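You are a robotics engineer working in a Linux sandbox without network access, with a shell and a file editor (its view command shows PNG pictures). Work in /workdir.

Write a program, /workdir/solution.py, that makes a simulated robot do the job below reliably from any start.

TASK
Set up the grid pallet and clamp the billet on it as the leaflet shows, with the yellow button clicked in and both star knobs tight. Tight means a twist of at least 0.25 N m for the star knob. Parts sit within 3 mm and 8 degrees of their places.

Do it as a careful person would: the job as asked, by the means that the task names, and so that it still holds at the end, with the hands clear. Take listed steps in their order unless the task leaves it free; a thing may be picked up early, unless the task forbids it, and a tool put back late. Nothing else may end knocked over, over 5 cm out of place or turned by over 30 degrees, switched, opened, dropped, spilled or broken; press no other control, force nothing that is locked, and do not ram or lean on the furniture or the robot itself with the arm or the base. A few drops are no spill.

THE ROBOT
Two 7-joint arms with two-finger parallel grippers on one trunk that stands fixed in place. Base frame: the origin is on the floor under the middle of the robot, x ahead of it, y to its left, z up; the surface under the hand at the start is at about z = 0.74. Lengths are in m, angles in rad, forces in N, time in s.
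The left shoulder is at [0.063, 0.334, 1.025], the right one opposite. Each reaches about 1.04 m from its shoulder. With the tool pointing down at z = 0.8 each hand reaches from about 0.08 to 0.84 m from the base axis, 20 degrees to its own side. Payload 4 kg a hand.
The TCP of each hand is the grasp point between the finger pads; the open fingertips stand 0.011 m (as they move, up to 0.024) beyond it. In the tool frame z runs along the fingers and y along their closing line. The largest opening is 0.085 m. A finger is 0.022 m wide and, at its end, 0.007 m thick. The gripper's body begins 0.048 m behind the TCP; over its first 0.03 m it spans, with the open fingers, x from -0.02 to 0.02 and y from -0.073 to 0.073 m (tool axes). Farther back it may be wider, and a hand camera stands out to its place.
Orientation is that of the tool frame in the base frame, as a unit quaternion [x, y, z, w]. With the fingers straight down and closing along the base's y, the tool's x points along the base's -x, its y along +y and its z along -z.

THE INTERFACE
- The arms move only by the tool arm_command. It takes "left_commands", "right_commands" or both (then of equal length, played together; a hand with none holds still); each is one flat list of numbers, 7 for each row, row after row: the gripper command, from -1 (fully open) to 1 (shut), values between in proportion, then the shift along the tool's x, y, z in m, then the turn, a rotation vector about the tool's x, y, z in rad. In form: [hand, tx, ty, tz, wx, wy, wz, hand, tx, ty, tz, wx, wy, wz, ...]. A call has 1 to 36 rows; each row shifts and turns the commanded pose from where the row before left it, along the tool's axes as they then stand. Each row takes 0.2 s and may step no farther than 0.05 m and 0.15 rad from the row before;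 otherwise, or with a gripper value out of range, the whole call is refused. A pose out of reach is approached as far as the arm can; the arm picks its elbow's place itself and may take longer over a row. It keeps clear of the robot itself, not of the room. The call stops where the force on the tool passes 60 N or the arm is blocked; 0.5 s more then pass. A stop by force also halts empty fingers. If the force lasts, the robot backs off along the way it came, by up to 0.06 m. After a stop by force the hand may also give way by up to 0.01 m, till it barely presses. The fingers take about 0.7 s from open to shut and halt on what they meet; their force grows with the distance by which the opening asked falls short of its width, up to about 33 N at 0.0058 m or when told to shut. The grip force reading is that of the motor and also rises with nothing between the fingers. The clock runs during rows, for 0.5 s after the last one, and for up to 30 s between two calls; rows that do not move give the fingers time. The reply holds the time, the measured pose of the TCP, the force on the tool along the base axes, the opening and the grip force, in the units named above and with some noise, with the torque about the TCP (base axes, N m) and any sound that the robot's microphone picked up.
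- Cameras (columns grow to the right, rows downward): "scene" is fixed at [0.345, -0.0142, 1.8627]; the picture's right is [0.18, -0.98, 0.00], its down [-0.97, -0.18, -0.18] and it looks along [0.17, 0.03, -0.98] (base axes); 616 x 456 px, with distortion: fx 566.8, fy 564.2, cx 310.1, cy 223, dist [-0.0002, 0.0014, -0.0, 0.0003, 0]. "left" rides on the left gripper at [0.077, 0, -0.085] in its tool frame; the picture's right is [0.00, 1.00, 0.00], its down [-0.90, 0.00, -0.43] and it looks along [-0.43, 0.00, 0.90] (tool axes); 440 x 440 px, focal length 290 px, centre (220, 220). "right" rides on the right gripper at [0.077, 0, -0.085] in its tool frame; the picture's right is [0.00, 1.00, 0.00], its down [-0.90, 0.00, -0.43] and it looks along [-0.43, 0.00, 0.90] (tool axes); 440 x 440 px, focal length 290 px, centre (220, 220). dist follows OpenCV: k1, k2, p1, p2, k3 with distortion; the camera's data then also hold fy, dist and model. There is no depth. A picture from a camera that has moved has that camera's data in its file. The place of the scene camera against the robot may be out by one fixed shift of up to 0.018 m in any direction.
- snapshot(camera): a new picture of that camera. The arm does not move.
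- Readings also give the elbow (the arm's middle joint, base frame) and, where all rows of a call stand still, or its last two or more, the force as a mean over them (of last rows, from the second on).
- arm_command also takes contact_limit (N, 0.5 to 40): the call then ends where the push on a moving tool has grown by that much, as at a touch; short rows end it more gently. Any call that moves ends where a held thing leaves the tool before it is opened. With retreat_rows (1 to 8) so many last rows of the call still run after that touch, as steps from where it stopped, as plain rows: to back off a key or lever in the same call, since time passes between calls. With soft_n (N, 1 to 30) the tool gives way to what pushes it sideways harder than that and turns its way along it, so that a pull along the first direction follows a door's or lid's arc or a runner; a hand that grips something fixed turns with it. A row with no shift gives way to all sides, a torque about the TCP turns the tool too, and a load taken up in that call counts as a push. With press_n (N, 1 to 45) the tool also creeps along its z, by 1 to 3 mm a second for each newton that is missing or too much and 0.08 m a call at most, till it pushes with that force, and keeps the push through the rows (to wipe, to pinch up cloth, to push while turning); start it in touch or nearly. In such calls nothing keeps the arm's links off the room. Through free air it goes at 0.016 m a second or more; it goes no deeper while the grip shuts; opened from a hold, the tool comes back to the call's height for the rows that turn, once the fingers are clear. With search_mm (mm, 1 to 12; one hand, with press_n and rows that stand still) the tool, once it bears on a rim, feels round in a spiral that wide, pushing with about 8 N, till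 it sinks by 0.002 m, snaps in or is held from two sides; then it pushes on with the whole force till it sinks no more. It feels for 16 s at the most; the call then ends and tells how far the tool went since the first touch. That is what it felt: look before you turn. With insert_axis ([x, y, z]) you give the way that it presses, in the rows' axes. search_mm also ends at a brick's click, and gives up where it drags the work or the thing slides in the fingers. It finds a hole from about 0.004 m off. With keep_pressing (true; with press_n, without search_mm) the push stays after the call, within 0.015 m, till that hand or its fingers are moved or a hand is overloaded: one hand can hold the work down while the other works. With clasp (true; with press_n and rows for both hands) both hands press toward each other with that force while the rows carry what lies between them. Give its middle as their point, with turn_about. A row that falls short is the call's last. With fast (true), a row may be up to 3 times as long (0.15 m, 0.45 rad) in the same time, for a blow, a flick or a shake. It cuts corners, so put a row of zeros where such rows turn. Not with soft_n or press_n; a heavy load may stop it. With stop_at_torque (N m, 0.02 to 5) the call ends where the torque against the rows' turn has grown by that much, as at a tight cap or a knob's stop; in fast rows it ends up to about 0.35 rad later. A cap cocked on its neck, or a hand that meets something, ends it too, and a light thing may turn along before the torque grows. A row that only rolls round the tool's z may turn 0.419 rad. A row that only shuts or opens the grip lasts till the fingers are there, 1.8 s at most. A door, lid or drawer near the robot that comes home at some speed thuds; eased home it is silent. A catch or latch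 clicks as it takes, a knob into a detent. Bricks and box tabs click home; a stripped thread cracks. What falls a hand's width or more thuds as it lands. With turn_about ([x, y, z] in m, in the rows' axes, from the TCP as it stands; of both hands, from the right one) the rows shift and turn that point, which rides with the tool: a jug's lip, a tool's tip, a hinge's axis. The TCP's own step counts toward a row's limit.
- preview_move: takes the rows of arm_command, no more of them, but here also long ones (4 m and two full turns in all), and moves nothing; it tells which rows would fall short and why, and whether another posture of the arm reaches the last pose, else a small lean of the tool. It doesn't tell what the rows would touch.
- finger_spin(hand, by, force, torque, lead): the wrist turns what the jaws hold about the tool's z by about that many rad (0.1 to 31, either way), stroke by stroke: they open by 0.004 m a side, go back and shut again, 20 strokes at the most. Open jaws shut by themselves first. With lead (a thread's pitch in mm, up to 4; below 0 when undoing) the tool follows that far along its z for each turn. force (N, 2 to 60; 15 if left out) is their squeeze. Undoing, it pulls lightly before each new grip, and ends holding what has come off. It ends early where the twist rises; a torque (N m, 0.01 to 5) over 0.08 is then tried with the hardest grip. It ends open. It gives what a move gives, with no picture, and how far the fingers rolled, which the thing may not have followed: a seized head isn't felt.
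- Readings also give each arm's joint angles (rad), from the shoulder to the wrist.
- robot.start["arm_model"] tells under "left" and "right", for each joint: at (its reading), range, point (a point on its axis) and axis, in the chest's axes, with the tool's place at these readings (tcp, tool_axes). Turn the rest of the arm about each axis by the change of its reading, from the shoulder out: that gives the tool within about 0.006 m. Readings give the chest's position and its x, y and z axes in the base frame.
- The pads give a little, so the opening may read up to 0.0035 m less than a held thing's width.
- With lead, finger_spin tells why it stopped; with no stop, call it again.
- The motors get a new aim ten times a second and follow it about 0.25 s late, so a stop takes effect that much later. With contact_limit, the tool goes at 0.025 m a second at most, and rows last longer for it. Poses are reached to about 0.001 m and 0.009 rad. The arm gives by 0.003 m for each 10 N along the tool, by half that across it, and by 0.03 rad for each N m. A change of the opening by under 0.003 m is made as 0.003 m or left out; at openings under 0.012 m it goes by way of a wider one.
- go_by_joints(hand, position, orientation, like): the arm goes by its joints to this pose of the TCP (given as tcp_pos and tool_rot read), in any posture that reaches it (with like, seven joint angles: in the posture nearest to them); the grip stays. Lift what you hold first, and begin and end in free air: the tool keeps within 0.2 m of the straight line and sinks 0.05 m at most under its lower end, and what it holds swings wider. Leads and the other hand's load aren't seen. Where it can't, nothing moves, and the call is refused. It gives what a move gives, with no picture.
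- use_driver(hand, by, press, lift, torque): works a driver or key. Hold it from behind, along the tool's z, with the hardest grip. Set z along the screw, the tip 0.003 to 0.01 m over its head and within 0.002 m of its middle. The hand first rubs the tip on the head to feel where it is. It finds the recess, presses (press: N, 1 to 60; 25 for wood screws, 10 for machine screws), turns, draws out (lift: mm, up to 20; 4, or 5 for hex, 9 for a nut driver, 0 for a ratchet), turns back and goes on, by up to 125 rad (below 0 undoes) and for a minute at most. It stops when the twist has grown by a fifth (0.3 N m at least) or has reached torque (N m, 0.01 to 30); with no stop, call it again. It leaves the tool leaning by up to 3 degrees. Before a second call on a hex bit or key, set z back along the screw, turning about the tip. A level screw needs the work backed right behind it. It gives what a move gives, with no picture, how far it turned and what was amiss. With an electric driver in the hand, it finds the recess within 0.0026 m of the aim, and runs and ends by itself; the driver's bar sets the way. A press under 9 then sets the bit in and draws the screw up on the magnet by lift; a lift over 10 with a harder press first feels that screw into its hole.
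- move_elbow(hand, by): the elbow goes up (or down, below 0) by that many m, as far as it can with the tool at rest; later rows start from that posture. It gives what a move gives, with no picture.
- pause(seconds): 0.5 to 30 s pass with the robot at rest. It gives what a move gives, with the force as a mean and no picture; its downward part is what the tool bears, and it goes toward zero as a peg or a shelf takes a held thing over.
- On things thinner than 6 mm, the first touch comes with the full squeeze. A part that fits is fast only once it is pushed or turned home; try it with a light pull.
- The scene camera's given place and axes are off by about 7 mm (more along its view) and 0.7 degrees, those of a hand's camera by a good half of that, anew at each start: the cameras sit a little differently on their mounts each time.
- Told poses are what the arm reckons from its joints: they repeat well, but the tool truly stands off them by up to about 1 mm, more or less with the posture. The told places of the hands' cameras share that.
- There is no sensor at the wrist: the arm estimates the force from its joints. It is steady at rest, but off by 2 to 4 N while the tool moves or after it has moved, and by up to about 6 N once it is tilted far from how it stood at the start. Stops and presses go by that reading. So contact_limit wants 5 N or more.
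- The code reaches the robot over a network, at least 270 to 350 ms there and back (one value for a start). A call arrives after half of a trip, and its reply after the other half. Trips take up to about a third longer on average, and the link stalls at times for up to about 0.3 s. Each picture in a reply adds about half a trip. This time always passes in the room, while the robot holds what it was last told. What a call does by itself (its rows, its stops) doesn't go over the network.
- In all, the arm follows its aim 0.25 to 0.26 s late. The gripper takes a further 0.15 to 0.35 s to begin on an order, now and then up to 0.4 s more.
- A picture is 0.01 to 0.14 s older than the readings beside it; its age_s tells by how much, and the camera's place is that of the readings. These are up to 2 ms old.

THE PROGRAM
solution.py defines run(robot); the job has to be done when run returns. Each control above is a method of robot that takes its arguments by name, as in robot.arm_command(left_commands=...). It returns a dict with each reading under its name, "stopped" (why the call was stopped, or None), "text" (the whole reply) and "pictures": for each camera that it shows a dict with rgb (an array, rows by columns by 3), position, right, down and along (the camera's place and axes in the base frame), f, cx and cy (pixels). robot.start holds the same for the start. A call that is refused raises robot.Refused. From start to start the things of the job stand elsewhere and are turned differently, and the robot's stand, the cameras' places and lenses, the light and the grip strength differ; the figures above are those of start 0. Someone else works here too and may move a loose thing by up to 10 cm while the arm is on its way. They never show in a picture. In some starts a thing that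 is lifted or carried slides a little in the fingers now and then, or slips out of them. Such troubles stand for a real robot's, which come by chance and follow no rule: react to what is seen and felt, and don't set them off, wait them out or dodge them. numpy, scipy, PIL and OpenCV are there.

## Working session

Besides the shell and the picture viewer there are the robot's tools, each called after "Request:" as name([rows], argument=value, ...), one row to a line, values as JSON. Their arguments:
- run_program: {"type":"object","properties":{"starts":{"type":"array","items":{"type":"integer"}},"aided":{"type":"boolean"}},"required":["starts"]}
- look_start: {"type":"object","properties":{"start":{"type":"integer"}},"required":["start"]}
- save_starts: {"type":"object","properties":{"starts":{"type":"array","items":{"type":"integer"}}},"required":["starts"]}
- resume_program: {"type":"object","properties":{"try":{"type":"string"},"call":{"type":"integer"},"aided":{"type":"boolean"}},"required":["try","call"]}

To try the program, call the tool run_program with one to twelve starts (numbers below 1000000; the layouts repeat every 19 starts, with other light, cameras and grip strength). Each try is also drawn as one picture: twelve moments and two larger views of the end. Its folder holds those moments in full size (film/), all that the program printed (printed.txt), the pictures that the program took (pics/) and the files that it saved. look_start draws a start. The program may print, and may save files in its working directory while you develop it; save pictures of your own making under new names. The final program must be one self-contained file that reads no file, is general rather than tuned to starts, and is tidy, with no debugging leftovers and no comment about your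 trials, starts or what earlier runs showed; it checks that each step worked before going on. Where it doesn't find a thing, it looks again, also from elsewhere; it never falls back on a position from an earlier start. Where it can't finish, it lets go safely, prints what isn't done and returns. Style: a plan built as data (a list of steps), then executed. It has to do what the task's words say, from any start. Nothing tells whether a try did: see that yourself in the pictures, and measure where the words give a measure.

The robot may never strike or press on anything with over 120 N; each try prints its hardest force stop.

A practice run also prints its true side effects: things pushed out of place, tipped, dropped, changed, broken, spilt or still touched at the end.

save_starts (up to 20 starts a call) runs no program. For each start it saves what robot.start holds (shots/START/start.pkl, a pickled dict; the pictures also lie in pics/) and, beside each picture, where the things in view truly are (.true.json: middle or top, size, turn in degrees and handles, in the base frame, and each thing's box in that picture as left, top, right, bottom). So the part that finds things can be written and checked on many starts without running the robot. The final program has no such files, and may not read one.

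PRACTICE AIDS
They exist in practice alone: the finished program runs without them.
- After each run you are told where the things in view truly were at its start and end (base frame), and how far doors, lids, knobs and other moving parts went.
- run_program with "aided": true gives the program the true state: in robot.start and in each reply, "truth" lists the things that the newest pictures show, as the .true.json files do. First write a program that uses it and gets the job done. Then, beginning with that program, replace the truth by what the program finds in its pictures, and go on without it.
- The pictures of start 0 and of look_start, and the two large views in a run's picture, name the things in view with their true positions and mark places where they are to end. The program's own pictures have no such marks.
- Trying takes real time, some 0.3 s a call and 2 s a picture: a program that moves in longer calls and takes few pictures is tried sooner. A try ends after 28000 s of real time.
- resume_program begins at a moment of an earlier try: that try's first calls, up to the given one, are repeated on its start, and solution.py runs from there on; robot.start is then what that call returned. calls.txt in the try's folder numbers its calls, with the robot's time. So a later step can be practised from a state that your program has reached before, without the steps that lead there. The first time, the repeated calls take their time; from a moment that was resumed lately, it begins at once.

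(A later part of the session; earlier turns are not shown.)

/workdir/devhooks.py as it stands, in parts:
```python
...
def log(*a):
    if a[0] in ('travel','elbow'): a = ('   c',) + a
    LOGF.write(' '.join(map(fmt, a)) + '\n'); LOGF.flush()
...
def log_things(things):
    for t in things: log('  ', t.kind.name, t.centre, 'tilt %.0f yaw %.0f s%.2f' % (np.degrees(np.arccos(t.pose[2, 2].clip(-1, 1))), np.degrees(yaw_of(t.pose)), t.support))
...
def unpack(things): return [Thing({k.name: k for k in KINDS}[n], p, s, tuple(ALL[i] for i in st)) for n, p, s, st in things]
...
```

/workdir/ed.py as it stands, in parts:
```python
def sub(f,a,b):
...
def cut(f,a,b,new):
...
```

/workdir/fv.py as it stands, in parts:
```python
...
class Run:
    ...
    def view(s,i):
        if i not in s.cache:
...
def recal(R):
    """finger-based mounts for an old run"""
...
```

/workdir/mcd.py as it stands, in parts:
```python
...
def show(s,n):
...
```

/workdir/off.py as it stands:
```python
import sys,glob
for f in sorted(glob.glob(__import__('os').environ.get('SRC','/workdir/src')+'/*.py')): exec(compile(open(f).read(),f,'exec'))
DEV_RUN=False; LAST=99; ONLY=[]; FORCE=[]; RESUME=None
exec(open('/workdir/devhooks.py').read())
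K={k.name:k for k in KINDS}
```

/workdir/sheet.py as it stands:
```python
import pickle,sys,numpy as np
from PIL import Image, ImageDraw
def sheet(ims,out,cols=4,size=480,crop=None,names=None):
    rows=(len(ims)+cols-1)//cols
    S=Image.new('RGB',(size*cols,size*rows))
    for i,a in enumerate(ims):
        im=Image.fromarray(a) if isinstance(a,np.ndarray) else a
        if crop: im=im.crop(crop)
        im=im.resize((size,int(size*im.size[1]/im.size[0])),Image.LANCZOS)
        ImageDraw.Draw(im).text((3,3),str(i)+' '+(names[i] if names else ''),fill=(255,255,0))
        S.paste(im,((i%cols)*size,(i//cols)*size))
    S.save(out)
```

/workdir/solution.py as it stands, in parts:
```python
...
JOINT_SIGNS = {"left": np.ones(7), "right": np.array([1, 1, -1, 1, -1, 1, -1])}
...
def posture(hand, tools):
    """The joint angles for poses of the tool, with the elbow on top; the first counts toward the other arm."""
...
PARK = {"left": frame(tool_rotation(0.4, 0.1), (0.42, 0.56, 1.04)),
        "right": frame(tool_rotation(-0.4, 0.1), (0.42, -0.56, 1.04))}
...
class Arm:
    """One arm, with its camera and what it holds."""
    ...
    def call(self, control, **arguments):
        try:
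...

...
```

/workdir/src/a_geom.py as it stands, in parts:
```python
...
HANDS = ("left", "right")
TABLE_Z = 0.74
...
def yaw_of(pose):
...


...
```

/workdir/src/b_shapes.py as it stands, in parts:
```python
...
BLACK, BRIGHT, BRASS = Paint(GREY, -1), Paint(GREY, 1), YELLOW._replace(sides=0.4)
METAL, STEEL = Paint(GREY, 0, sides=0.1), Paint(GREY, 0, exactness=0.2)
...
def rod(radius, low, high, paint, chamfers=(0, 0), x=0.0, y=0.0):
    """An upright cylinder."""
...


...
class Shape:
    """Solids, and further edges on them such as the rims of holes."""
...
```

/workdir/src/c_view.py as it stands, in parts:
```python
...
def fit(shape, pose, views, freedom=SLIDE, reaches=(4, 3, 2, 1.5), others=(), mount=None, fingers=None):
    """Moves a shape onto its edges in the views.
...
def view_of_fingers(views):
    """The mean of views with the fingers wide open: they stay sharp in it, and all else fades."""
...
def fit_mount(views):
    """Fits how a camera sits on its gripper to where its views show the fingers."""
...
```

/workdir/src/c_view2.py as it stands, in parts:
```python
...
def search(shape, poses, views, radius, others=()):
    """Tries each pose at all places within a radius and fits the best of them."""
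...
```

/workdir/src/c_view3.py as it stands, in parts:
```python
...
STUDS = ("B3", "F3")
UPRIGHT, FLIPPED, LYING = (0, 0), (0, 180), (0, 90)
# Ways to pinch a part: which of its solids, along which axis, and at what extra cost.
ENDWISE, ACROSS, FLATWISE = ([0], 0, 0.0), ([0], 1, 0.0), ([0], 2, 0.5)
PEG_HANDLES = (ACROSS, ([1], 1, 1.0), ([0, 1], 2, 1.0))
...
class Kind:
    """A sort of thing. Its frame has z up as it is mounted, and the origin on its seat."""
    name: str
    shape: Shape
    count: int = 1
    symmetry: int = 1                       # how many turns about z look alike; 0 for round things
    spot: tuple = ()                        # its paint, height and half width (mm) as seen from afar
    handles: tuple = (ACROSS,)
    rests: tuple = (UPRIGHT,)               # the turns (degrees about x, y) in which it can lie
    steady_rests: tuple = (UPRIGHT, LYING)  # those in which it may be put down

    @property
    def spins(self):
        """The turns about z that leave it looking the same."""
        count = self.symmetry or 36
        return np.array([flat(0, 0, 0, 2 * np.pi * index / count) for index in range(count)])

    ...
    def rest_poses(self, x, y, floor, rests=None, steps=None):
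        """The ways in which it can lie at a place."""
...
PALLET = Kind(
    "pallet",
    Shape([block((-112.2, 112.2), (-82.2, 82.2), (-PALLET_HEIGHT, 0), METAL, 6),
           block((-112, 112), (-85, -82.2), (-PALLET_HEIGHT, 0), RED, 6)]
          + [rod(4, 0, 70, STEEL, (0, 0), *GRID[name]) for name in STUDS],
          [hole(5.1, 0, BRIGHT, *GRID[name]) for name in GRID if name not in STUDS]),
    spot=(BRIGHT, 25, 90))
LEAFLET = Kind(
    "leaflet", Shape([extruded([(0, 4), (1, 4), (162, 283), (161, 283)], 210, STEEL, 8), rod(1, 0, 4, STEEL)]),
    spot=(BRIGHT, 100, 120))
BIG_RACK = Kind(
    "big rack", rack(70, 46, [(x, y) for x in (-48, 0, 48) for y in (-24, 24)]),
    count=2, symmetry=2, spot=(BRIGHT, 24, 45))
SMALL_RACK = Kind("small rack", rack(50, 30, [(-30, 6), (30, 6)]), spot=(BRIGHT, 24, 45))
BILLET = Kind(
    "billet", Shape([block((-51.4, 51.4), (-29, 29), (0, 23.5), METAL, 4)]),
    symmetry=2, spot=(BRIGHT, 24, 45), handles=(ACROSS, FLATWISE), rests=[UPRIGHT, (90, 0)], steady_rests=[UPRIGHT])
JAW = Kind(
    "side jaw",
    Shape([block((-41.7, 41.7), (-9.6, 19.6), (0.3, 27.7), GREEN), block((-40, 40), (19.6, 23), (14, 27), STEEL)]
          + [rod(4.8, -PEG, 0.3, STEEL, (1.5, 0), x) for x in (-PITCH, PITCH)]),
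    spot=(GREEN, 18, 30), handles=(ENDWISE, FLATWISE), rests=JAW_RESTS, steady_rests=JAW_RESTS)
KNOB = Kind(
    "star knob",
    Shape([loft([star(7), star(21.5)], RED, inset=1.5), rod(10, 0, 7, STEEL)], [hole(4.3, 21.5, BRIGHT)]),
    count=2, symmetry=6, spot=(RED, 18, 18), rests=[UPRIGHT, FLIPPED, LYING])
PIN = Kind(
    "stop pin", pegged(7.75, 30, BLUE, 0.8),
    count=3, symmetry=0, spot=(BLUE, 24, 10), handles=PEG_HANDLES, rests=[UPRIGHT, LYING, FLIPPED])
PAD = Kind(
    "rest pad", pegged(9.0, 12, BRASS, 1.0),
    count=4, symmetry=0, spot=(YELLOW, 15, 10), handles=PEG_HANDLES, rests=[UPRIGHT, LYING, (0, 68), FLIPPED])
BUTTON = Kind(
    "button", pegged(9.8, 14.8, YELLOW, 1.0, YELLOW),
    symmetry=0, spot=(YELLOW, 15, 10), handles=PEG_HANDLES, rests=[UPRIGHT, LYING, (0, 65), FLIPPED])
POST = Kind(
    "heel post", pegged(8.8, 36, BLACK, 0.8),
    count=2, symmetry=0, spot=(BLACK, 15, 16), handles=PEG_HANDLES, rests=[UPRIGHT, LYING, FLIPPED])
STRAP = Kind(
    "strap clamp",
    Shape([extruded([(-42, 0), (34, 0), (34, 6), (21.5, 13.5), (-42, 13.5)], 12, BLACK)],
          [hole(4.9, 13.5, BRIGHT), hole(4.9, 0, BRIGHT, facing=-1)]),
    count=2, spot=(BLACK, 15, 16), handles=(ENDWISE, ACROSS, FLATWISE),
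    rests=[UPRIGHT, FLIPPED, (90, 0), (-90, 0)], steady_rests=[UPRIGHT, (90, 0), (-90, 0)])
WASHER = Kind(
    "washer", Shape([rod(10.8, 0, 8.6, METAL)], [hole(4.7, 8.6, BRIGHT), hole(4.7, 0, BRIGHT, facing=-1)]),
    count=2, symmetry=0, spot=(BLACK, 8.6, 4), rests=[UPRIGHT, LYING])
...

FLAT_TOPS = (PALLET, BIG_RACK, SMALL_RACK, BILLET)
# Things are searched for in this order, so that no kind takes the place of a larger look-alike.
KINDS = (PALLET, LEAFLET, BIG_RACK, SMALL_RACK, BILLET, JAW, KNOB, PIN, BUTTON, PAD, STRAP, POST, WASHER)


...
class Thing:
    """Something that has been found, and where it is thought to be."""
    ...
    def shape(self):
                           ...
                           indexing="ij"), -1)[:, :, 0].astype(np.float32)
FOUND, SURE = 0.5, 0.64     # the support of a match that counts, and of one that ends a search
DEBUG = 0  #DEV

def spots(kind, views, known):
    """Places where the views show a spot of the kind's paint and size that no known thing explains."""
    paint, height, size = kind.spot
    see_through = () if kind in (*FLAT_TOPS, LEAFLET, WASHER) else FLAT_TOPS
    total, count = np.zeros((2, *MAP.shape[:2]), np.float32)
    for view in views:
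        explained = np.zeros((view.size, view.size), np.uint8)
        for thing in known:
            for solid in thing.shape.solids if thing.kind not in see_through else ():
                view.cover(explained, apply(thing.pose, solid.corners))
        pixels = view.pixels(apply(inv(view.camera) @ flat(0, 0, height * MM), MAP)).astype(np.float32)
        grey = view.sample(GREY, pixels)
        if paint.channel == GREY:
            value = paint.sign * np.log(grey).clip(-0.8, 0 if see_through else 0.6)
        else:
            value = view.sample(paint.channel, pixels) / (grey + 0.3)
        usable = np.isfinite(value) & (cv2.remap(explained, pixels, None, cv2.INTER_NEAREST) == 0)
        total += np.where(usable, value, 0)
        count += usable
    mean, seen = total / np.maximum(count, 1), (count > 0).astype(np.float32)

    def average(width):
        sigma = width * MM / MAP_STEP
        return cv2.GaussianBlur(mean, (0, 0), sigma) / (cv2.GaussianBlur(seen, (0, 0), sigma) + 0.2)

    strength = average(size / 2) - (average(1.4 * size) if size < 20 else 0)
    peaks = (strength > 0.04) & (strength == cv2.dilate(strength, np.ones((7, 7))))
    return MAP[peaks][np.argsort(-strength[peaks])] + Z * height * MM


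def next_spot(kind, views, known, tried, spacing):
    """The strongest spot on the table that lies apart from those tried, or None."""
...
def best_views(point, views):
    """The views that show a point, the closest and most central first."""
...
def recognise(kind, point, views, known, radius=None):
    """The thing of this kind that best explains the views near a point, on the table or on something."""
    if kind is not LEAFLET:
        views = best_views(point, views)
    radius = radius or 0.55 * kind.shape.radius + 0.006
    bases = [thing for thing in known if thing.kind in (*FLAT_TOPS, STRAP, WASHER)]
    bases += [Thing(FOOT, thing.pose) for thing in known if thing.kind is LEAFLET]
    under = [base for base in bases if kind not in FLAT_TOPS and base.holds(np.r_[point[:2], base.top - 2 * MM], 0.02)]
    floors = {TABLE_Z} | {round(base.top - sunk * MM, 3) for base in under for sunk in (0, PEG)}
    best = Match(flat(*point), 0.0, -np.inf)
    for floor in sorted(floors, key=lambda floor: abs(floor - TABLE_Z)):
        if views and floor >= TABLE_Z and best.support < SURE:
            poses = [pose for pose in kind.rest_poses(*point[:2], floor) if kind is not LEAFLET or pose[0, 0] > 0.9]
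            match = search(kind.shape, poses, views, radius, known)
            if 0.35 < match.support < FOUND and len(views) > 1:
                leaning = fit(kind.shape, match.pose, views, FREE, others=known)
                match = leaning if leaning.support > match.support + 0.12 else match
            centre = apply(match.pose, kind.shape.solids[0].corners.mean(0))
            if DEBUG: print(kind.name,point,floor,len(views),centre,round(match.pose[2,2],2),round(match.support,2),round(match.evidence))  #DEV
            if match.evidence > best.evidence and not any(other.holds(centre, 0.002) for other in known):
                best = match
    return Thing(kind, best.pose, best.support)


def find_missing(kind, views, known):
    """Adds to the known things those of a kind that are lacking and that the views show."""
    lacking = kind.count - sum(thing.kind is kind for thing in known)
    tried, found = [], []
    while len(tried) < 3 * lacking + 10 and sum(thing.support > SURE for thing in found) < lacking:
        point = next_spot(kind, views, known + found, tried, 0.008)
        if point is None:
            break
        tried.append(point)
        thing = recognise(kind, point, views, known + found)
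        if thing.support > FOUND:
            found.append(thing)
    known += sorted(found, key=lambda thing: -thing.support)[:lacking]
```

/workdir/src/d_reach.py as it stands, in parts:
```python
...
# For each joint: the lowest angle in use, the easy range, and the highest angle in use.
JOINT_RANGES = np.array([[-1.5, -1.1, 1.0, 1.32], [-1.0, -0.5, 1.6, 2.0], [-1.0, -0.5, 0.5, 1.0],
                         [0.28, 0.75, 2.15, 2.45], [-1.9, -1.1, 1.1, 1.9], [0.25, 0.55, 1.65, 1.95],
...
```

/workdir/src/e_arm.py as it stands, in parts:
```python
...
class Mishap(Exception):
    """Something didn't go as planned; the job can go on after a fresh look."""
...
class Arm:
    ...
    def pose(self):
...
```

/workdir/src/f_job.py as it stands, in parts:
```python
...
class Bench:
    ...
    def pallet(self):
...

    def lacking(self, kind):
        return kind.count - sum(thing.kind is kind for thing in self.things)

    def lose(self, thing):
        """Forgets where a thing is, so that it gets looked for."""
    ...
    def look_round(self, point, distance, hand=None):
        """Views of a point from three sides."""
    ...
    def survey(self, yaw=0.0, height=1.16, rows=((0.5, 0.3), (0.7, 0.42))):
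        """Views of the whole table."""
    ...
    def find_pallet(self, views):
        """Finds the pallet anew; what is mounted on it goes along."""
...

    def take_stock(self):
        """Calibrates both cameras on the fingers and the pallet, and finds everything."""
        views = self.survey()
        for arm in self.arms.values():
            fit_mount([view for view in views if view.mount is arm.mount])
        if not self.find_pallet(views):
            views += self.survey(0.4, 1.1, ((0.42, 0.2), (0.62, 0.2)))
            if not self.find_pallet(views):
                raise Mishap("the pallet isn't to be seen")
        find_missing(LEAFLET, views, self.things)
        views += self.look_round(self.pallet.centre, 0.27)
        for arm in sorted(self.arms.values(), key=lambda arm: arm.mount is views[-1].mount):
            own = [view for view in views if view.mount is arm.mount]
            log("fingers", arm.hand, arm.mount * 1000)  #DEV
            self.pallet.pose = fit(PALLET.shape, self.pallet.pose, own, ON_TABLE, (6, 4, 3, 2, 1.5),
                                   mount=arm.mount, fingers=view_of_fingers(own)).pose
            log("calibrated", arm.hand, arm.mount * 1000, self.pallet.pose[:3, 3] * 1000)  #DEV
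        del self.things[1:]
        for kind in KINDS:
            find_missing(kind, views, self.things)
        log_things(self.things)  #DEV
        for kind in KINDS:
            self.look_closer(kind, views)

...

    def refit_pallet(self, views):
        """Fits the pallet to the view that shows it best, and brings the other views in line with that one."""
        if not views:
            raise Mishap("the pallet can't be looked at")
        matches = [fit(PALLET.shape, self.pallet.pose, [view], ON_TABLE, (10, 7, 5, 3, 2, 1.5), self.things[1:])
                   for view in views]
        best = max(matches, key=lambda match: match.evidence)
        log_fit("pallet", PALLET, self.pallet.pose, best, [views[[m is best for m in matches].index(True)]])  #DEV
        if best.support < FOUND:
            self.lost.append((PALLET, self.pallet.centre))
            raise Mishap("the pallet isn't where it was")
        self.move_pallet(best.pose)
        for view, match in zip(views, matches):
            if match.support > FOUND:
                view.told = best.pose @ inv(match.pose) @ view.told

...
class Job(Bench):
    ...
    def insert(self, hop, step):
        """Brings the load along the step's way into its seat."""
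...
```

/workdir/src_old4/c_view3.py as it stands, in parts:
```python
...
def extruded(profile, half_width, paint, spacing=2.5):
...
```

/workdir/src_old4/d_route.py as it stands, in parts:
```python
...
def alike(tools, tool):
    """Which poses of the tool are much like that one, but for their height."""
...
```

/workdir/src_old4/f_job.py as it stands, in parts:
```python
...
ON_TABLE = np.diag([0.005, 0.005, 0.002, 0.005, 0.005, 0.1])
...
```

```bash
cd /workdir; export OMP_NUM_THREADS=1 OPENBLAS_NUM_THREADS=1; cp -r src src_old5; cat ed.py; python3 - <<'E'
from ed import *
f='src/c_view3.py'
sub(f,'''LEAFLET = Kind(
    "leaflet", Shape([extruded([(0, 4), (1, 4), (162, 283), (161, 283)], 210, STEEL, 8), rod(1, 0, 4, STEEL)]),
    spot=(BRIGHT, 100, 120))
''','''LEAFLET = Kind(
    "leaflet", Shape([extruded([(0, 4), (1, 4), (162, 283), (161, 283)], 210, STEEL, 8), rod(1, 0, 4, STEEL)]))
''')
sub(f,'''FLAT_TOPS = (PALLET, BIG_RACK, SMALL_RACK, BILLET)
# Things are searched for in this order, so that no kind takes the place of a larger look-alike.
KINDS = (PALLET, LEAFLET, BIG_RACK, SMALL_RACK, BILLET, JAW, KNOB, PIN, BUTTON, PAD, STRAP, POST, WASHER)
''','''FIXTURES = (PALLET, BIG_RACK, SMALL_RACK)
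FLAT_TOPS = (*FIXTURES, BILLET)
# Things are searched for in this order, so that no kind takes the place of a larger one.
KINDS = (*FLAT_TOPS, JAW, KNOB, PIN, BUTTON, PAD, STRAP, POST, WASHER)
# For some kinds: the one that looks much the same, and by how much its match must be the worse.
LOOK_ALIKES = {SMALL_RACK: (BILLET, 0), BILLET: (SMALL_RACK, 0), BUTTON: (PAD, -0.09), PAD: (BUTTON, 0.09)}
''')
sub(f,'''(*FLAT_TOPS, LEAFLET, WASHER)''','''(*FLAT_TOPS, WASHER)''')
sub(f,'''    if kind is not LEAFLET:
        views = best_views(point, views)
''','''    views = best_views(point, views)
''')
sub(f,'''            poses = [pose for pose in kind.rest_poses(*point[:2], floor) if kind is not LEAFLET or pose[0, 0] > 0.9]
            match = search(kind.shape, poses, views, radius, known)
            if 0.35 < match.support < FOUND and len(views) > 1:
''','''            match = search(kind.shape, kind.rest_poses(*point[:2], floor), views, radius, known)
            if 0.35 < match.support < FOUND and len(views) > 1 and kind not in FIXTURES:
''')
cut(f,'def find_missing(',None,'''def lacking(kind, known):
    return kind.count - sum(thing.kind is kind for thing in known)


def is_mistaken(thing, views, known):
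    """Whether what was taken for this thing is rather a look-alike that hasn't been found yet."""
    other, lead = LOOK_ALIKES.get(thing.kind, (None, 0))
    if other is None or not lacking(other, known):
        return False
    return thing.support < recognise(other, thing.centre, views, known, 0.008).support + lead


def find_missing(kind, views, known):
    """Adds to the known things those of a kind that are lacking and that the views show."""
    count, tried, found = lacking(kind, known), [], []
    while len(tried) < 3 * count + 10 and sum(thing.support > SURE for thing in found) < count:
        point = next_spot(kind, views, known + found, tried, 0.008)
        if point is None:
            break
        tried.append(point)
        thing = recognise(kind, point, views, known + found)
        if thing.support > FOUND and not is_mistaken(thing, views, known + found):
            found.append(thing)
    known += sorted(found, key=lambda thing: -thing.support)[:count]


def find_leaflet(views, pallet):
    """The leaflet, which stands somewhere behind the pallet and faces the robot."""
    poses = [pose for pose in LEAFLET.rest_poses(*(pallet.centre + 0.3 * X)[:2], TABLE_Z) if pose[0, 0] > 0.9]
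    match = search(LEAFLET.shape, poses, views, 0.25, [pallet])
    return Thing(LEAFLET, match.pose, match.support)
''') if False else None
s=open(f).read(); i=s.index('def find_missing(')
s=s[:i]+'''def lacking(kind, known):
    return kind.count - sum(thing.kind is kind for thing in known)


def is_mistaken(thing, views, known):
    """Whether what was taken for this thing is rather a look-alike that hasn't been found yet."""
    other, lead = LOOK_ALIKES.get(thing.kind, (None, 0))
    if other is None or not lacking(other, known):
        return False
    return thing.support < recognise(other, thing.centre, views, known, 0.008).support + lead


def find_missing(kind, views, known):
    """Adds to the known things those of a kind that are lacking and that the views show."""
    count, tried, found = lacking(kind, known), [], []
    while len(tried) < 3 * count + 10 and sum(thing.support > SURE for thing in found) < count:
        point = next_spot(kind, views, known + found, tried, 0.008)
        if point is None:
            break
        tried.append(point)
        thing = recognise(kind, point, views, known + found)
        if thing.support > FOUND and not is_mistaken(thing, views, known + found):
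            found.append(thing)
    known += sorted(found, key=lambda thing: -thing.support)[:count]


def best_leaflet(views, pallet):
    """The best match for the leaflet, which stands somewhere behind the pallet and faces the robot."""
    poses = [pose for pose in LEAFLET.rest_poses(*(pallet.centre + 0.3 * X)[:2], TABLE_Z) if pose[0, 0] > 0.9]
    match = search(LEAFLET.shape, poses, views, 0.25, [pallet])
    return Thing(LEAFLET, match.pose, match.support)
'''
open(f,'w').write(s)
E
sed -i 's/K={k.name:k for k in KINDS}/K={k.name:k for k in (*KINDS,LEAFLET)}/' off.py; sed -i 's/for k in KINDS}/for k in (*KINDS, LEAFLET)}/g' devhooks.py
cat > lf2.py <<'E'
from fv import *
import off,time
names=[os.path.basename(d) for d in sorted(glob.glob('runs/02[0-5]_*'))]
for name in names[int(sys.argv[1])::2]:
    R=Run(name); 
    for m in R.V: m['mount']=np.zeros(6) if False else m['mount']
    recal(R) if False else None
    views=[R.view(i) for i in range(12)]
    for h in HANDS:
        own=[v for i,v in enumerate(views) if R.V[i]['hand']==h]; m=np.zeros(6)
        for v in own: v.mount=m
        fit_mount(own)
    known=[]; find_missing(PALLET,views,known)
    T=time.time(); t=best_leaflet(views,known[0])
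    print(name,'pallet %.2f'%known[0].support,t.centre,'yaw %.0f s%.2f'%(np.degrees(yaw_of(t.pose)),t.support),'%.1fs'%(time.time()-T),flush=True)
E
python3 lf2.py 0 > /tmp/o0 & python3 lf2.py 1 > /tmp/o1; wait; sort /tmp/o0 /tmp/o1
```

```text
def sub(f,a,b):
    f='/workdir/src/'+f if not f.startswith('/') else f
    s=open(f).read(); assert s.count(a)==1,(f,s.count(a),a); open(f,'w').write(s.replace(a,b))
def cut(f,a,b,new):
    f='/workdir/src/'+f if not f.startswith('/') else f
    s=open(f).read(); i=s.index(a); j=s.index(b,i+1) if b else len(s); open(f,'w').write(s[:i]+new+s[j:])Traceback (most recent call last):
  File "<stdin>", line 3, in <module>
  File "/workdir/ed.py", line 3, in sub
    s=open(f).read(); assert s.count(a)==1,(f,s.count(a),a); open(f,'w').write(s.replace(a,b))
      ~~~~^^^
FileNotFoundError: [Errno 2] No such file or directory: '/workdir/src/src/c_view3.py'
Traceback (most recent call last):
  File "/workdir/lf2.py", line 14, in <module>
    T=time.time(); t=best_leaflet(views,known[0])
                     ^^^^^^^^^^^^
NameError: name 'best_leaflet' is not defined
Traceback (most recent call last):
  File "/workdir/lf2.py", line 14, in <module>
    T=time.time(); t=best_leaflet(views,known[0])
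                     ^^^^^^^^^^^^
NameError: name 'best_leaflet' is not defined
```

```bash
cd /workdir; export OMP_NUM_THREADS=1 OPENBLAS_NUM_THREADS=1; python3 - <<'E'
from ed import *
f='c_view3.py'
sub(f,'''LEAFLET = Kind(
    "leaflet", Shape([extruded([(0, 4), (1, 4), (162, 283), (161, 283)], 210, STEEL, 8), rod(1, 0, 4, STEEL)]),
    spot=(BRIGHT, 100, 120))
''','''LEAFLET = Kind(
    "leaflet", Shape([extruded([(0, 4), (1, 4), (162, 283), (161, 283)], 210, STEEL, 8), rod(1, 0, 4, STEEL)]))
''')
sub(f,'''FLAT_TOPS = (PALLET, BIG_RACK, SMALL_RACK, BILLET)
# Things are searched for in this order, so that no kind takes the place of a larger look-alike.
KINDS = (PALLET, LEAFLET, BIG_RACK, SMALL_RACK, BILLET, JAW, KNOB, PIN, BUTTON, PAD, STRAP, POST, WASHER)
''','''FIXTURES = (PALLET, BIG_RACK, SMALL_RACK)
FLAT_TOPS = (*FIXTURES, BILLET)
# Things are searched for in this order, so that no kind takes the place of a larger one.
KINDS = (*FLAT_TOPS, JAW, KNOB, PIN, BUTTON, PAD, STRAP, POST, WASHER)
# For some kinds: the one that looks much the same, and the lead in support that a match must have over that one.
LOOK_ALIKES = {SMALL_RACK: (BILLET, 0), BILLET: (SMALL_RACK, 0), BUTTON: (PAD, -0.09), PAD: (BUTTON, 0.09)}
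''')
sub(f,'''(*FLAT_TOPS, LEAFLET, WASHER)''','''(*FLAT_TOPS, WASHER)''')
sub(f,'''    if kind is not LEAFLET:
        views = best_views(point, views)
''','''    views = best_views(point, views)
''')
sub(f,'''            poses = [pose for pose in kind.rest_poses(*point[:2], floor) if kind is not LEAFLET or pose[0, 0] > 0.9]
            match = search(kind.shape, poses, views, radius, known)
            if 0.35 < match.support < FOUND and len(views) > 1:
''','''            match = search(kind.shape, kind.rest_poses(*point[:2], floor), views, radius, known)
            if 0.35 < match.support < FOUND and len(views) > 1 and kind not in FIXTURES:
''')
cut(f,'def find_missing(',None,'''def lacking(kind, known):
    return kind.count - sum(thing.kind is kind for thing in known)


def is_mistaken(thing, views, known):
    """Whether what was taken for this thing is rather a look-alike that hasn't been found yet."""
    other, lead = LOOK_ALIKES.get(thing.kind, (None, 0))
    if other is None or not lacking(other, known):
        return False
    return thing.support < recognise(other, thing.centre, views, known, 0.008).support + lead


def find_missing(kind, views, known):
    """Adds to the known things those of a kind that are lacking and that the views show."""
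    count, tried, found = lacking(kind, known), [], []
    while len(tried) < 3 * count + 10 and sum(thing.support > SURE for thing in found) < count:
        point = next_spot(kind, views, known + found, tried, 0.008)
        if point is None:
            break
        tried.append(point)
        thing = recognise(kind, point, views, known + found)
        if thing.support > FOUND and not is_mistaken(thing, views, known + found):
            found.append(thing)
    known += sorted(found, key=lambda thing: -thing.support)[:count]


def best_leaflet(views, pallet):
    """The best match for the leaflet, which stands somewhere behind the pallet and faces the robot."""
    poses = [pose for pose in LEAFLET.rest_poses(*(pallet.centre + 0.3 * X)[:2], TABLE_Z) if pose[0, 0] > 0.9]
    match = search(LEAFLET.shape, poses, views, 0.25, [pallet])
    return Thing(LEAFLET, match.pose, match.support)
''')
E
python3 lf2.py 0 > /tmp/o0 & python3 lf2.py 1 > /tmp/o1; wait; sort /tmp/o0 /tmp/o1
```

```text
020_start1 pallet 0.80 [ 0.81  -0.047  0.882] yaw 7 s0.89 3.1s
020_start3 pallet 0.57 [ 0.752 -0.055  0.882] yaw -4 s0.67 3.2s
020_start4 pallet 0.81 [ 0.931 -0.266  0.881] yaw 8 s0.92 3.3s
020_start5 pallet 0.79 [ 0.75  -0.147  0.881] yaw 4 s0.82 3.0s
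021_start11 pallet 0.72 [0.821 0.039 0.881] yaw 8 s0.87 3.0s
021_start15 pallet 0.73 [ 0.908 -0.156  0.883] yaw 1 s0.90 3.0s
021_start3 pallet 0.60 [ 0.752 -0.055  0.881] yaw -4 s0.69 3.1s
021_start6 pallet 0.85 [ 0.756 -0.171  0.883] yaw 3 s0.94 3.1s
022_start10 pallet 0.76 [0.81  0.047 0.883] yaw 6 s0.87 3.1s
022_start15 pallet 0.74 [ 0.908 -0.156  0.883] yaw 1 s0.91 3.2s
022_start4 pallet 0.79 [ 0.931 -0.266  0.882] yaw 8 s0.92 3.2s
022_start9 pallet 0.78 [ 0.904 -0.253  0.882] yaw -9 s0.91 3.1s
023_start0 pallet 0.57 [ 0.872 -0.014  0.882] yaw 5 s0.76 3.0s
023_start12 pallet 0.71 [ 0.917 -0.124  0.88 ] yaw 0 s0.77 3.2s
023_start13 pallet 0.74 [ 0.86  -0.044  0.882] yaw -1 s0.84 3.0s
023_start14 pallet 0.84 [ 0.871 -0.013  0.881] yaw -3 s0.92 3.1s
023_start16 pallet 0.79 [ 0.812 -0.223  0.881] yaw -1 s0.84 3.2s
023_start17 pallet 0.72 [ 0.933 -0.034  0.881] yaw -2 s0.84 3.1s
023_start18 pallet 0.78 [ 0.912 -0.14   0.883] yaw 3 s0.91 3.1s
023_start2 pallet 0.71 [ 0.838 -0.144  0.88 ] yaw -3 s0.83 3.1s
024_start24 pallet 0.73 [ 0.75  -0.146  0.882] yaw 4 s0.88 3.1s
024_start25 pallet 0.78 [ 0.755 -0.172  0.883] yaw 4 s0.89 3.2s
024_start26 pallet 0.79 [0.884 0.018 0.882] yaw -2 s0.93 2.9s
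024_start30 pallet 0.71 [0.822 0.039 0.881] yaw 8 s0.85 2.8s
024_start39 pallet 0.90 [ 0.809 -0.048  0.882] yaw 7 s0.90 2.9s
025_start28 pallet 0.75 [ 0.904 -0.254  0.882] yaw -9 s0.90 3.0s
025_start32 pallet 0.66 [ 0.859 -0.044  0.882] yaw -1 s0.84 2.9s
025_start43 pallet 0.73 [ 0.752 -0.145  0.883] yaw 4 s0.87 2.7s
025_start79 pallet 0.62 [ 0.752 -0.055  0.881] yaw -4 s0.56 3.0sTraceback (most recent call last):
  File "/workdir/lf2.py", line 14, in <module>
    T=time.time(); t=best_leaflet(views,known[0])
                                        ~~~~~^^^
IndexError: list index out of range
```

```bash
cd /workdir; export OMP_NUM_THREADS=1 OPENBLAS_NUM_THREADS=1; grep -nE 'fingers|calibrated|^   pallet' runs/024_start27/log.txt | head; grep -c . runs/024_start27/log.txt;  for r in runs/02[3-5]_*; do echo -n "$r "; grep -m1 '^STEP' $r/log.txt; done; cat > lf3.py <<'E'
from fv import *
import off,time
for name in sys.argv[1:]:
    R=Run(name); 
    views=[R.view(i) for i in range(12)]
    for h in HANDS:
        own=[v for i,v in enumerate(views) if R.V[i]['hand']==h]; m=np.zeros(6); print(h,own[0].mount*1000)
        for v in own: v.mount=m
        fit_mount(own); print(m*1000)
    off.DEBUG=1
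    known=[]; find_missing(PALLET,views,known)
E
python3 lf3.py 024_start27 023_start0 020_start3
```

```text
71:fingers right [-0.639  5.519  6.459 -2.786  3.283 -0.453]
72:calibrated right [-0.701  5.806  6.345  0.417  3.801 -0.384] [573.849  21.858 764.514]
73:fingers left [ 1.442 -3.233 -5.808  1.574 -4.206 -2.588]
74:calibrated left [ 1.543 -3.165 -5.829  1.609 -4.317 -0.812] [577.504  21.983 764.572]
75:   pallet [0.576 0.022 0.787] tilt 0 yaw -93 s0.63
747:   c489 t1087 l n0 {'spin': 15.708} err [0. 0. 0.] [0 0 0] F [0. 0. 0.] w49.0 q [-0.1  0.9 -0.8  1.3  0.7  1.2  2.8] fingers rolled: 15.708 | strokes: 6
748:   c490 t1148 l n0 {'spin': 12.566} err [0. 0. 0.] [0 0 0] F [-1.  1.  0.] w49.0 q [-0.1  1.  -0.8  1.3  0.7  1.2  2.8] fingers rolled: 12.566 | strokes: 5
749:   c491 t1234 l n0 {'spin': 10.472} err [0. 0. 0.] [0 0 0] F [ 0.  1. -0.] w49.3 q [-0.6  0.8  0.4  1.3 -0.3  1.1 -1.5] fingers rolled: 10.472 | strokes: 6 | stopped: the twist at the wrist rose to the torque asked for
750:   c492 t1247 l n0 {'spin': 0.017} err [0. 0. 0.] [0 0 0] F [-2.  0.  0.] w50.4 q [-0.6  0.8  0.3  1.3 -0.3  1.1 -1.3] fingers rolled: 0.017 | strokes: 2 | stopped: the twist at the wrist rose to the torque asked for
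766:   c505 t1330 l n0 {'spin': 17.279} err [0. 0. 0.] [0 0 0] F [ 0. -0.  0.] w56.9 q [-0.4  1.  -0.7  1.   0.6  1.3  2.7] fingers rolled: 17.279 | strokes: 6
803
runs/023_start0 STEP 0 mount the rest pad on C3 call 56 real 354
runs/023_start12 STEP 0 mount the rest pad on C3 call 36 real 243
runs/023_start13 STEP 0 mount the rest pad on C3 call 40 real 270
runs/023_start14 STEP 0 mount the rest pad on C3 call 39 real 238
runs/023_start16 STEP 0 mount the rest pad on C3 call 38 real 245
runs/023_start17 STEP 0 mount the rest pad on C3 call 36 real 261
runs/023_start18 STEP 0 mount the rest pad on C3 call 36 real 242
runs/023_start2 STEP 0 mount the rest pad on C3 call 39 real 288
runs/024_start24 STEP 0 mount the rest pad on C3 call 38 real 246
runs/024_start25 STEP 0 mount the rest pad on C3 call 38 real 229
runs/024_start26 STEP 0 mount the rest pad on C3 call 40 real 206
runs/024_start27 STEP 0 mount the rest pad on C3 call 67 real 287
runs/024_start30 STEP 0 mount the rest pad on C3 call 44 real 223
runs/024_start34 STEP 0 mount the rest pad on C3 call 37 real 192
runs/024_start39 STEP 0 mount the rest pad on C3 call 59 real 295
runs/024_start41 STEP 0 mount the rest pad on C3 call 38 real 238
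runs/025_start28 STEP 0 mount the rest pad on C3 call 38 real 161
runs/025_start29 STEP 0 mount the rest pad on C3 call 36 real 159
runs/025_start32 STEP 0 mount the rest pad on C3 call 38 real 262
runs/025_start42 STEP 0 mount the rest pad on C3 call 40 real 221
runs/025_start43 STEP 0 mount the rest pad on C3 call 36 real 211
runs/025_start60 STEP 0 mount the rest pad on C3 call 38 real 232
runs/025_start79 runs/025_start98 STEP 0 mount the rest pad on C3 call 68 real 343
left [ 1.543 -3.165 -5.829  1.609 -4.317 -0.812]
[ 1.442 -3.233 -5.808  1.574 -4.206 -2.588]
right [-0.701  5.806  6.345  0.417  3.801 -0.384]
[-0.639  5.519  6.459 -2.786  3.283 -0.453]
pallet [0.572 0.024 0.765] 0.74 5 [0.577 0.022 0.752] 1.0 0.49 178
pallet [ 0.958 -0.01   0.765] 0.74 3 [ 1.022 -0.047  0.753] 1.0 0.2 -129
pallet [ 0.18  -0.638  0.765] 0.74 1 [ 0.129 -0.585  0.752] 1.0 0.03 -76
pallet [0.18  0.574 0.765] 0.74 1 [0.097 0.559 0.753] 1.0 0.04 -18
pallet [ 0.616 -0.25   0.765] 0.74 6 [ 0.669 -0.261  0.75 ] 1.0 0.1 -1155
pallet [0.616 0.292 0.765] 0.74 6 [0.554 0.278 0.75 ] 1.0 0.14 -1151
pallet [0.4   0.222 0.765] 0.74 3 [0.337 0.255 0.75 ] 1.0 0.13 -568
pallet [ 0.424 -0.282  0.765] 0.74 4 [ 0.342 -0.281  0.752] 1.0 0.07 -673
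pallet [ 0.31  -0.326  0.765] 0.74 1 [ 0.245 -0.273  0.753] 1.0 0.13 -197
left [ 0.295 -3.978 -5.346 -1.778 -3.453  1.631]
[ 0.362 -3.83  -5.44  -0.844 -4.127  1.246]
right [ 2.181  0.671 -5.624  6.653 -0.901 -3.74 ]
[ 1.914  0.623 -5.602  6.299  0.875 -4.673]
pallet [0.568 0.012 0.765] 0.74 5 [0.572 0.009 0.752] 1.0 0.57 471
pallet [ 0.618 -0.298  0.765] 0.74 6 [ 0.551 -0.312  0.749] 1.0 0.15 -1128
pallet [0.618 0.244 0.765] 0.74 6 [0.59  0.195 0.75 ] 1.0 0.13 -1115
pallet [ 0.43  -0.328  0.765] 0.74 3 [ 0.355 -0.326  0.752] 1.0 0.07 -589
pallet [ 0.4   -0.032  0.765] 0.74 4 [0.476 0.003 0.751] 1.0 0.12 -566
pallet [ 0.302 -0.34   0.765] 0.74 1 [ 0.235 -0.295  0.753] 1.0 0.08 -219
left [-3.924 -0.547 -8.537 -0.161  3.931 -9.953]
[-3.703 -0.109 -8.682  3.96   2.621 -8.857]
right [ 0.99  -0.862  2.957  3.278 -2.737  4.936]
[ 0.362 -0.959  2.966  2.072  2.261  3.499]
pallet [ 0.482 -0.064  0.765] 0.74 6 [ 0.499 -0.067  0.749] 1.0 0.57 499
pallet [ 0.51  -0.356  0.765] 0.74 4 [ 0.436 -0.366  0.749] 1.0 0.12 -826
pallet [ 0.348 -0.412  0.765] 0.74 2 [ 0.304 -0.358  0.751] 1.0 0.11 -429
pallet [0.512 0.194 0.765] 0.74 5 [0.484 0.148 0.749] 1.0 0.15 -912
pallet [ 0.896 -0.046  0.765] 0.74 4 [0.931 0.012 0.752] 1.0 0.11 -618
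pallet [ 0.304 -0.036  0.765] 0.74 2 [ 0.218 -0.005  0.75 ] 1.0 0.12 -314
pallet [ 0.758 -0.008  0.765] 0.74 3 [ 0.753 -0.082  0.752] 1.0 0.21 -491
pallet [ 0.484 -0.588  0.765] 0.74 3 [ 0.432 -0.625  0.753] 1.0 0.05 -557
```

```bash
cd /workdir; export OMP_NUM_THREADS=1 OPENBLAS_NUM_THREADS=1; python3 - <<'E'
from ed import *
f='c_view3.py'
sub(f,'''FOUND, SURE = 0.5, 0.64     # the support of a match that counts, and of one that ends a search
''','')
sub(f,'''UPRIGHT, FLIPPED, LYING = (0, 0), (0, 180), (0, 90)
''','''UPRIGHT, FLIPPED, LYING = (0, 0), (0, 180), (0, 90)
FOUND, SURE = 0.5, 0.64     # the support of a match that counts, and of one that ends a search
''')
sub(f,'''    handles: tuple = (ACROSS,)
''','''    enough: float = FOUND                   # the support with which it counts as found
    handles: tuple = (ACROSS,)
''')
sub(f,'''    spot=(BRIGHT, 25, 90))''','''    spot=(BRIGHT, 25, 90), enough=0.35)''')
sub(f,'''rod(1, 0, 4, STEEL)]))
''','''rod(1, 0, 4, STEEL)]),
    enough=0.45)
''')
sub(f,"if thing.support > FOUND and not","if thing.support > kind.enough and not")
f='f_job.py'
sub(f,'''    def lacking(self, kind):
        return kind.count - sum(thing.kind is kind for thing in self.things)

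''','')
cut(f,'    def take_stock(','    def refit_pallet(','''    def find_pallet_and_leaflet(self, views):
        if not self.find_pallet(views):
            return False
        self.things[1:] = [best_leaflet(views, self.pallet)]
        return self.things[1].support > LEAFLET.enough

    def take_stock(self):
        """Calibrates both cameras on the fingers and the pallet, and finds everything."""
        views = self.survey()
        for arm in self.arms.values():
            fit_mount([view for view in views if view.mount is arm.mount])
        if not self.find_pallet_and_leaflet(views):
            views += self.survey(0.4, 1.1, ((0.42, 0.2), (0.62, 0.2)))
            if not self.find_pallet_and_leaflet(views):
                raise Mishap("the pallet or the leaflet isn't to be seen")
        views += self.look_round(self.pallet.centre, 0.27)
        for arm in sorted(self.arms.values(), key=lambda arm: arm.mount is views[-1].mount):
            own = [view for view in views if view.mount is arm.mount]
            log("fingers", arm.hand, arm.mount * 1000)  #DEV
            self.pallet.pose = fit(PALLET.shape, self.pallet.pose, own, ON_TABLE, (6, 4, 3, 2, 1.5),
                                   mount=arm.mount, fingers=view_of_fingers(own)).pose
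            log("calibrated", arm.hand, arm.mount * 1000, self.pallet.pose[:3, 3] * 1000)  #DEV
        self.things[1] = best_leaflet(views, self.pallet)
        for kind in KINDS:
            find_missing(kind, views, self.things)
        log_things(self.things)  #DEV
        for kind in KINDS:
            with suppress(Mishap):
                self.look_closer(kind, views)

    def look_closer(self, kind, views, most=3):
        """Goes to the spots that may be a lacking thing of this kind."""
        visited = []
        while lacking(kind, self.things) and len(visited) < most:
            point = next_spot(kind, views, self.things, visited, 0.05)
            if point is None:
                break
            visited.append(point)
            close = self.look_round(point, 0.16 + 1.5 * kind.shape.radius)
            find_missing(kind, close, self.things)
            log("closer", kind.name, point, "lacking", lacking(kind, self.things), [v.index for v in close])  #DEV

    def search_for(self, kind, point=None):
        """Looks for a lacking thing where it was last, then all over the table, then from other sides."""
        count = len(self.things)
        rounds = [self.survey, partial(self.survey, 0.5, 1.05, ((0.38, 0.2), (0.55, 0.2), (0.72, 0.3)))]
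        if point is not None:
            rounds.insert(0, partial(self.look_round, np.r_[point[:2], TABLE_Z], 0.3))
        for look in rounds if lacking(kind, self.things) else ():
            views = look()
            find_missing(kind, views, self.things)
            if len(self.things) == count:
                self.look_closer(kind, views)
            log("search", kind.name, point, "lacking", lacking(kind, self.things), [v.index for v in views])  #DEV
            if len(self.things) > count:
                log_things(self.things[-1:])  #DEV
                return True
        return False

''')
sub('d_reach.py','[-1.0, -0.5, 1.6, 2.0]','[-0.3, -0.1, 1.6, 2.0]')
E
grep -n "lacking" src/*.py | grep -v DEV
cat > st.py <<'E'
from fv import *
import off,time
from collections import Counter
names=[os.path.basename(d) for d in sorted(glob.glob('runs/02[0-5]_*'))]
if len(sys.argv)>2: names=sys.argv[2:]
for name in names[int(sys.argv[1])::2]:
    R=Run(name); 
    n=27 if name=='024_start27' else 15
    views=[R.view(i) for i in range(n)]
    T=time.time()
    known=[]; find_missing(PALLET,views,known); known.append(best_leaflet(views,known[0]))
    for k in KINDS: find_missing(k,views,known)
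    lay=int(name.split('start')[1])%19
    out=['%s:%d'%(k.name,lacking(k,known)) for k in KINDS if lacking(k,known)]
    diff=[]
    if os.path.exists(R.dir+'/state00.pkl'):
        old=unpack(pickle.load(open(R.dir+'/state00.pkl','rb'))['things'])
        for t in known:
            if not any(o.kind is t.kind and norm(o.centre-t.centre)<0.008 for o in old): diff.append('%s%s s%.2f'%(t.kind.name,t.centre,t.support))
    print(name,'L%d'%lay,'pallet %.2f leaflet %.2f'%(known[0].support,known[1].support),'lack',out,'new',diff,'%.0fs'%(time.time()-T),flush=True)
E
(python3 st.py 0 > /tmp/o0 2>&1 & python3 st.py 1 > /tmp/o1 2>&1; wait; sort /tmp/o0 /tmp/o1)
```

```text
src/c_view3.py:245:def lacking(kind, known):
src/c_view3.py:252:    if other is None or not lacking(other, known):
src/c_view3.py:258:    """Adds to the known things those of a kind that are lacking and that the views show."""
src/c_view3.py:259:    count, tried, found = lacking(kind, known), [], []
src/f_job.py:177:        """Goes to the spots that may be a lacking thing of this kind."""
src/f_job.py:179:        while lacking(kind, self.things) and len(visited) < most:
src/f_job.py:189:        """Looks for a lacking thing where it was last, then all over the table, then from other sides."""
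src/f_job.py:194:        for look in rounds if lacking(kind, self.things) else ():
Still running in the background as job /tmp/bash_jobs.1000/e6cd0c8401b1 (pid 8464).
```

```bash
sort /tmp/o0 /tmp/o1 | cut -c1-250
```

```text
020_start1 L1 pallet 0.85 leaflet 0.89 lack ['washer:1'] new [] 35s
020_start3 L3 pallet 0.83 leaflet 0.78 lack ['rest pad:1'] new [] 31s
020_start4 L4 pallet 0.92 leaflet 0.92 lack [] new [] 32s
020_start5 L5 pallet 0.87 leaflet 0.88 lack [] new [] 46s
021_start11 L11 pallet 0.87 leaflet 0.90 lack [] new [] 35s
021_start15 L15 pallet 0.89 leaflet 0.94 lack [] new ['rest pad[0.685 0.078 0.763] s0.56'] 27s
021_start3 L3 pallet 0.84 leaflet 0.77 lack ['rest pad:1'] new [] 31s
021_start6 L6 pallet 0.86 leaflet 0.92 lack [] new [] 36s
022_start10 L10 pallet 0.86 leaflet 0.92 lack [] new [] 32s
022_start15 L15 pallet 0.89 leaflet 0.94 lack [] new [] 26s
022_start4 L4 pallet 0.93 leaflet 0.91 lack [] new [] 30s
022_start9 L9 pallet 0.91 leaflet 0.92 lack [] new [] 30s
023_start0 L0 pallet 0.83 leaflet 0.82 lack ['button:1'] new [] 31s
023_start12 L12 pallet 0.87 leaflet 0.85 lack [] new [] 28s
023_start13 L13 pallet 0.91 leaflet 0.90 lack [] new [] 46s
023_start14 L14 pallet 0.91 leaflet 0.94 lack [] new [] 29s
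023_start16 L16 pallet 0.83 leaflet 0.88 lack [] new [] 29s
023_start17 L17 pallet 0.85 leaflet 0.89 lack [] new [] 31s
023_start18 L18 pallet 0.84 leaflet 0.91 lack [] new [] 28s
023_start2 L2 pallet 0.81 leaflet 0.86 lack [] new [] 61s
024_start24 L5 pallet 0.85 leaflet 0.91 lack [] new [] 49s
024_start25 L6 pallet 0.83 leaflet 0.89 lack [] new [] 43s
024_start26 L7 pallet 0.90 leaflet 0.93 lack [] new [] 30s
024_start27 L8 pallet 0.82 leaflet 0.81 lack [] new [] 39s
024_start30 L11 pallet 0.81 leaflet 0.88 lack ['rest pad:1'] new [] 33s
024_start34 L15 pallet 0.90 leaflet 0.93 lack [] new [] 28s
024_start39 L1 pallet 0.91 leaflet 0.90 lack ['washer:1'] new [] 30s
024_start41 L3 pallet 0.88 leaflet 0.86 lack [] new [] 34s
025_start28 L9 pallet 0.90 leaflet 0.91 lack [] new [] 24s
025_start29 L10 pallet 0.90 leaflet 0.90 lack [] new [] 27s
025_start32 L13 pallet 0.90 leaflet 0.92 lack [] new [] 49s
025_start42 L4 pallet 0.87 leaflet 0.89 lack [] new [] 38s
025_start43 L5 pallet 0.86 leaflet 0.90 lack [] new [] 35s
025_start60 L3 pallet 0.90 leaflet 0.92 lack [] new ['small rack[ 0.37  -0.414  0.751] s0.92', 'billet[ 0.289 -0.035  0.751] s0.81'] 30s
025_start79 L3 pallet 0.81 leaflet 0.62 lack [] new [] 30s
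025_start98 L3 pallet 0.83 leaflet 0.85 lack [] new ['leaflet[ 0.752 -0.054  0.882] s0.85', 'rest pad[0.76  0.145 0.752] s0.53'] 41s
```

```bash
cd /workdir; grep -lE "passed its limit|blocked" runs/02[0-5]_*/log.txt; for r in runs/02[3-5]_*; do echo "$r: $(grep -c MISHAP $r/log.txt) $(grep MISHAP $r/log.txt | cut -c8-60 | sort | uniq -c | tr -s ' ' | tr '\n' ';')"; done | cut -c1-260
```

```text
runs/025_start79/log.txt
runs/025_start98/log.txt
runs/023_start0: 1  1 the button lies otherwise than it seemed;
runs/023_start12: 0 
runs/023_start13: 6  1 the fingers met something beside the side jaw; 1 the rest pad doesn't sit right; 1 the rest pad isn't where it was; 3 the rest pad slipped out of the fingers;
runs/023_start14: 1  1 the washer isn't where it was;
runs/023_start16: 0 
runs/023_start17: 3  1 the billet slipped out of the fingers; 1 the fingers met something beside the side jaw; 1 the rest pad slipped out of the fingers;
runs/023_start18: 2  1 the side jaw slipped out of the fingers; 1 the stop pin slipped out of the fingers;
runs/023_start2: 1  1 the button slipped out of the fingers;
runs/024_start24: 6  3 the fingers met something beside the side jaw; 2 the left hand didn't get there: it fell short; 1 the rest pad isn't where it was;
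runs/024_start25: 4  1 the billet isn't where it was; 1 the billet slipped out of the fingers; 1 the rest pad isn't where it was; 1 the rest pad lies otherwise than it seemed;
runs/024_start26: 0 
runs/024_start27: 0 
runs/024_start30: 0 
runs/024_start34: 4  1 the button slipped out of the fingers; 1 the left hand didn't get there: it fell short; 2 the strap clamp slipped out of the fingers;
runs/024_start39: 4  1 the heel post lies otherwise than it seemed; 2 the heel post slipped out of the fingers; 1 the washer lies otherwise than it seemed;
runs/024_start41: 0 
runs/025_start28: 0 
runs/025_start29: 2  1 the rest pad isn't where it was; 1 the rest pad lies otherwise than it seemed;
runs/025_start32: 0 
runs/025_start42: 2  1 the side jaw lies otherwise than it seemed; 1 the stop pin slipped out of the fingers;
runs/025_start43: 0 
runs/025_start60: 2  2 the rest pad slipped out of the fingers;
runs/025_start79: 0 
runs/025_start98: 0 
```

```bash
cd /workdir; sed -n 1,60p runs/025_start79/calls.txt | cut -c1-120 | sed -n '38,60p'; cat build.py
```

```text
38 100.1 s arm_command
39 100.5 s snapshot
40 132.5 s move_elbow
41 137.4 s arm_command
42 137.8 s snapshot
43 139.8 s move_elbow
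44 142.7 s arm_command
45 143.1 s snapshot
46 144.4 s move_elbow
47 146.8 s arm_command
48 147.2 s snapshot
49 151.3 s move_elbow
50 156.5 s arm_command
51 156.9 s snapshot
52 159.0 s move_elbow
53 161.5 s arm_command
54 161.9 s snapshot
55 163.3 s move_elbow
56 166.0 s arm_command
57 168.1 s move_elbow
58 172.2 s arm_command
59 177.4 s arm_command
60 178.4 s arm_command
"""build.py [final] [last=N] [resume=run/stateNN.pkl]"""
import glob,sys,pickle,re
a=dict(x.split('=') if '=' in x else (x,1) for x in sys.argv[1:])
src=''.join(open(f).read() for f in sorted(glob.glob('/workdir/src/*.py')))
if 'final' in a:
    out=[];ded=False
    for l in src.split('\n'):
        if l.endswith('#DEV'): ded=l.strip().startswith('if not dev_begin'); continue
        out.append(l[4:] if ded else l); ded=False
    src=re.sub(r'\n{4,}','\n\n\n','\n'.join(out))
else:
    res=open(a['resume'],'rb').read() if 'resume' in a else None
    if res: print('call',pickle.loads(res)['call'])
    src+='\nDEV_RUN=True\nFORCE=[%s]\nONLY=[%s]\nLAST=%s\nMAXM=%s\nMAXT=%s\nRESUME=%r\n'%(a.get('force',''),a.get('only',''),a.get('last',99),a.get('maxm',4),a.get('maxt',1800),res)+open('/workdir/devhooks.py').read()
open('/workdir/solution.py','w').write(src); compile(src,'s','exec')
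```

```bash
cd /workdir; export OMP_NUM_THREADS=1; python3 build.py final; cat >> solution.py <<'E'


def run(robot):
    robot.start = robot.pause(seconds=0.5); robot.start['pictures'] = {h: dict(position=(0, 0, 0)) for h in HANDS}
    arm = Arm(robot, "right")
    print(arm.joints, arm.pose)
    goal = PARK["right"]
    like = posture("right", goal) * JOINT_SIGNS["right"]
    print(like)
    try:
        arm.call("go_by_joints", hand="right", position=goal[:3, 3].tolist(), orientation=Rotation.from_matrix(goal[:3, :3]).as_quat().tolist(), like=like.tolist())
    except Mishap as m:
        print(m)
    print(arm.reply["text"])
    print(arm.joints, arm.pose)
E
```

```text
(no output)
```

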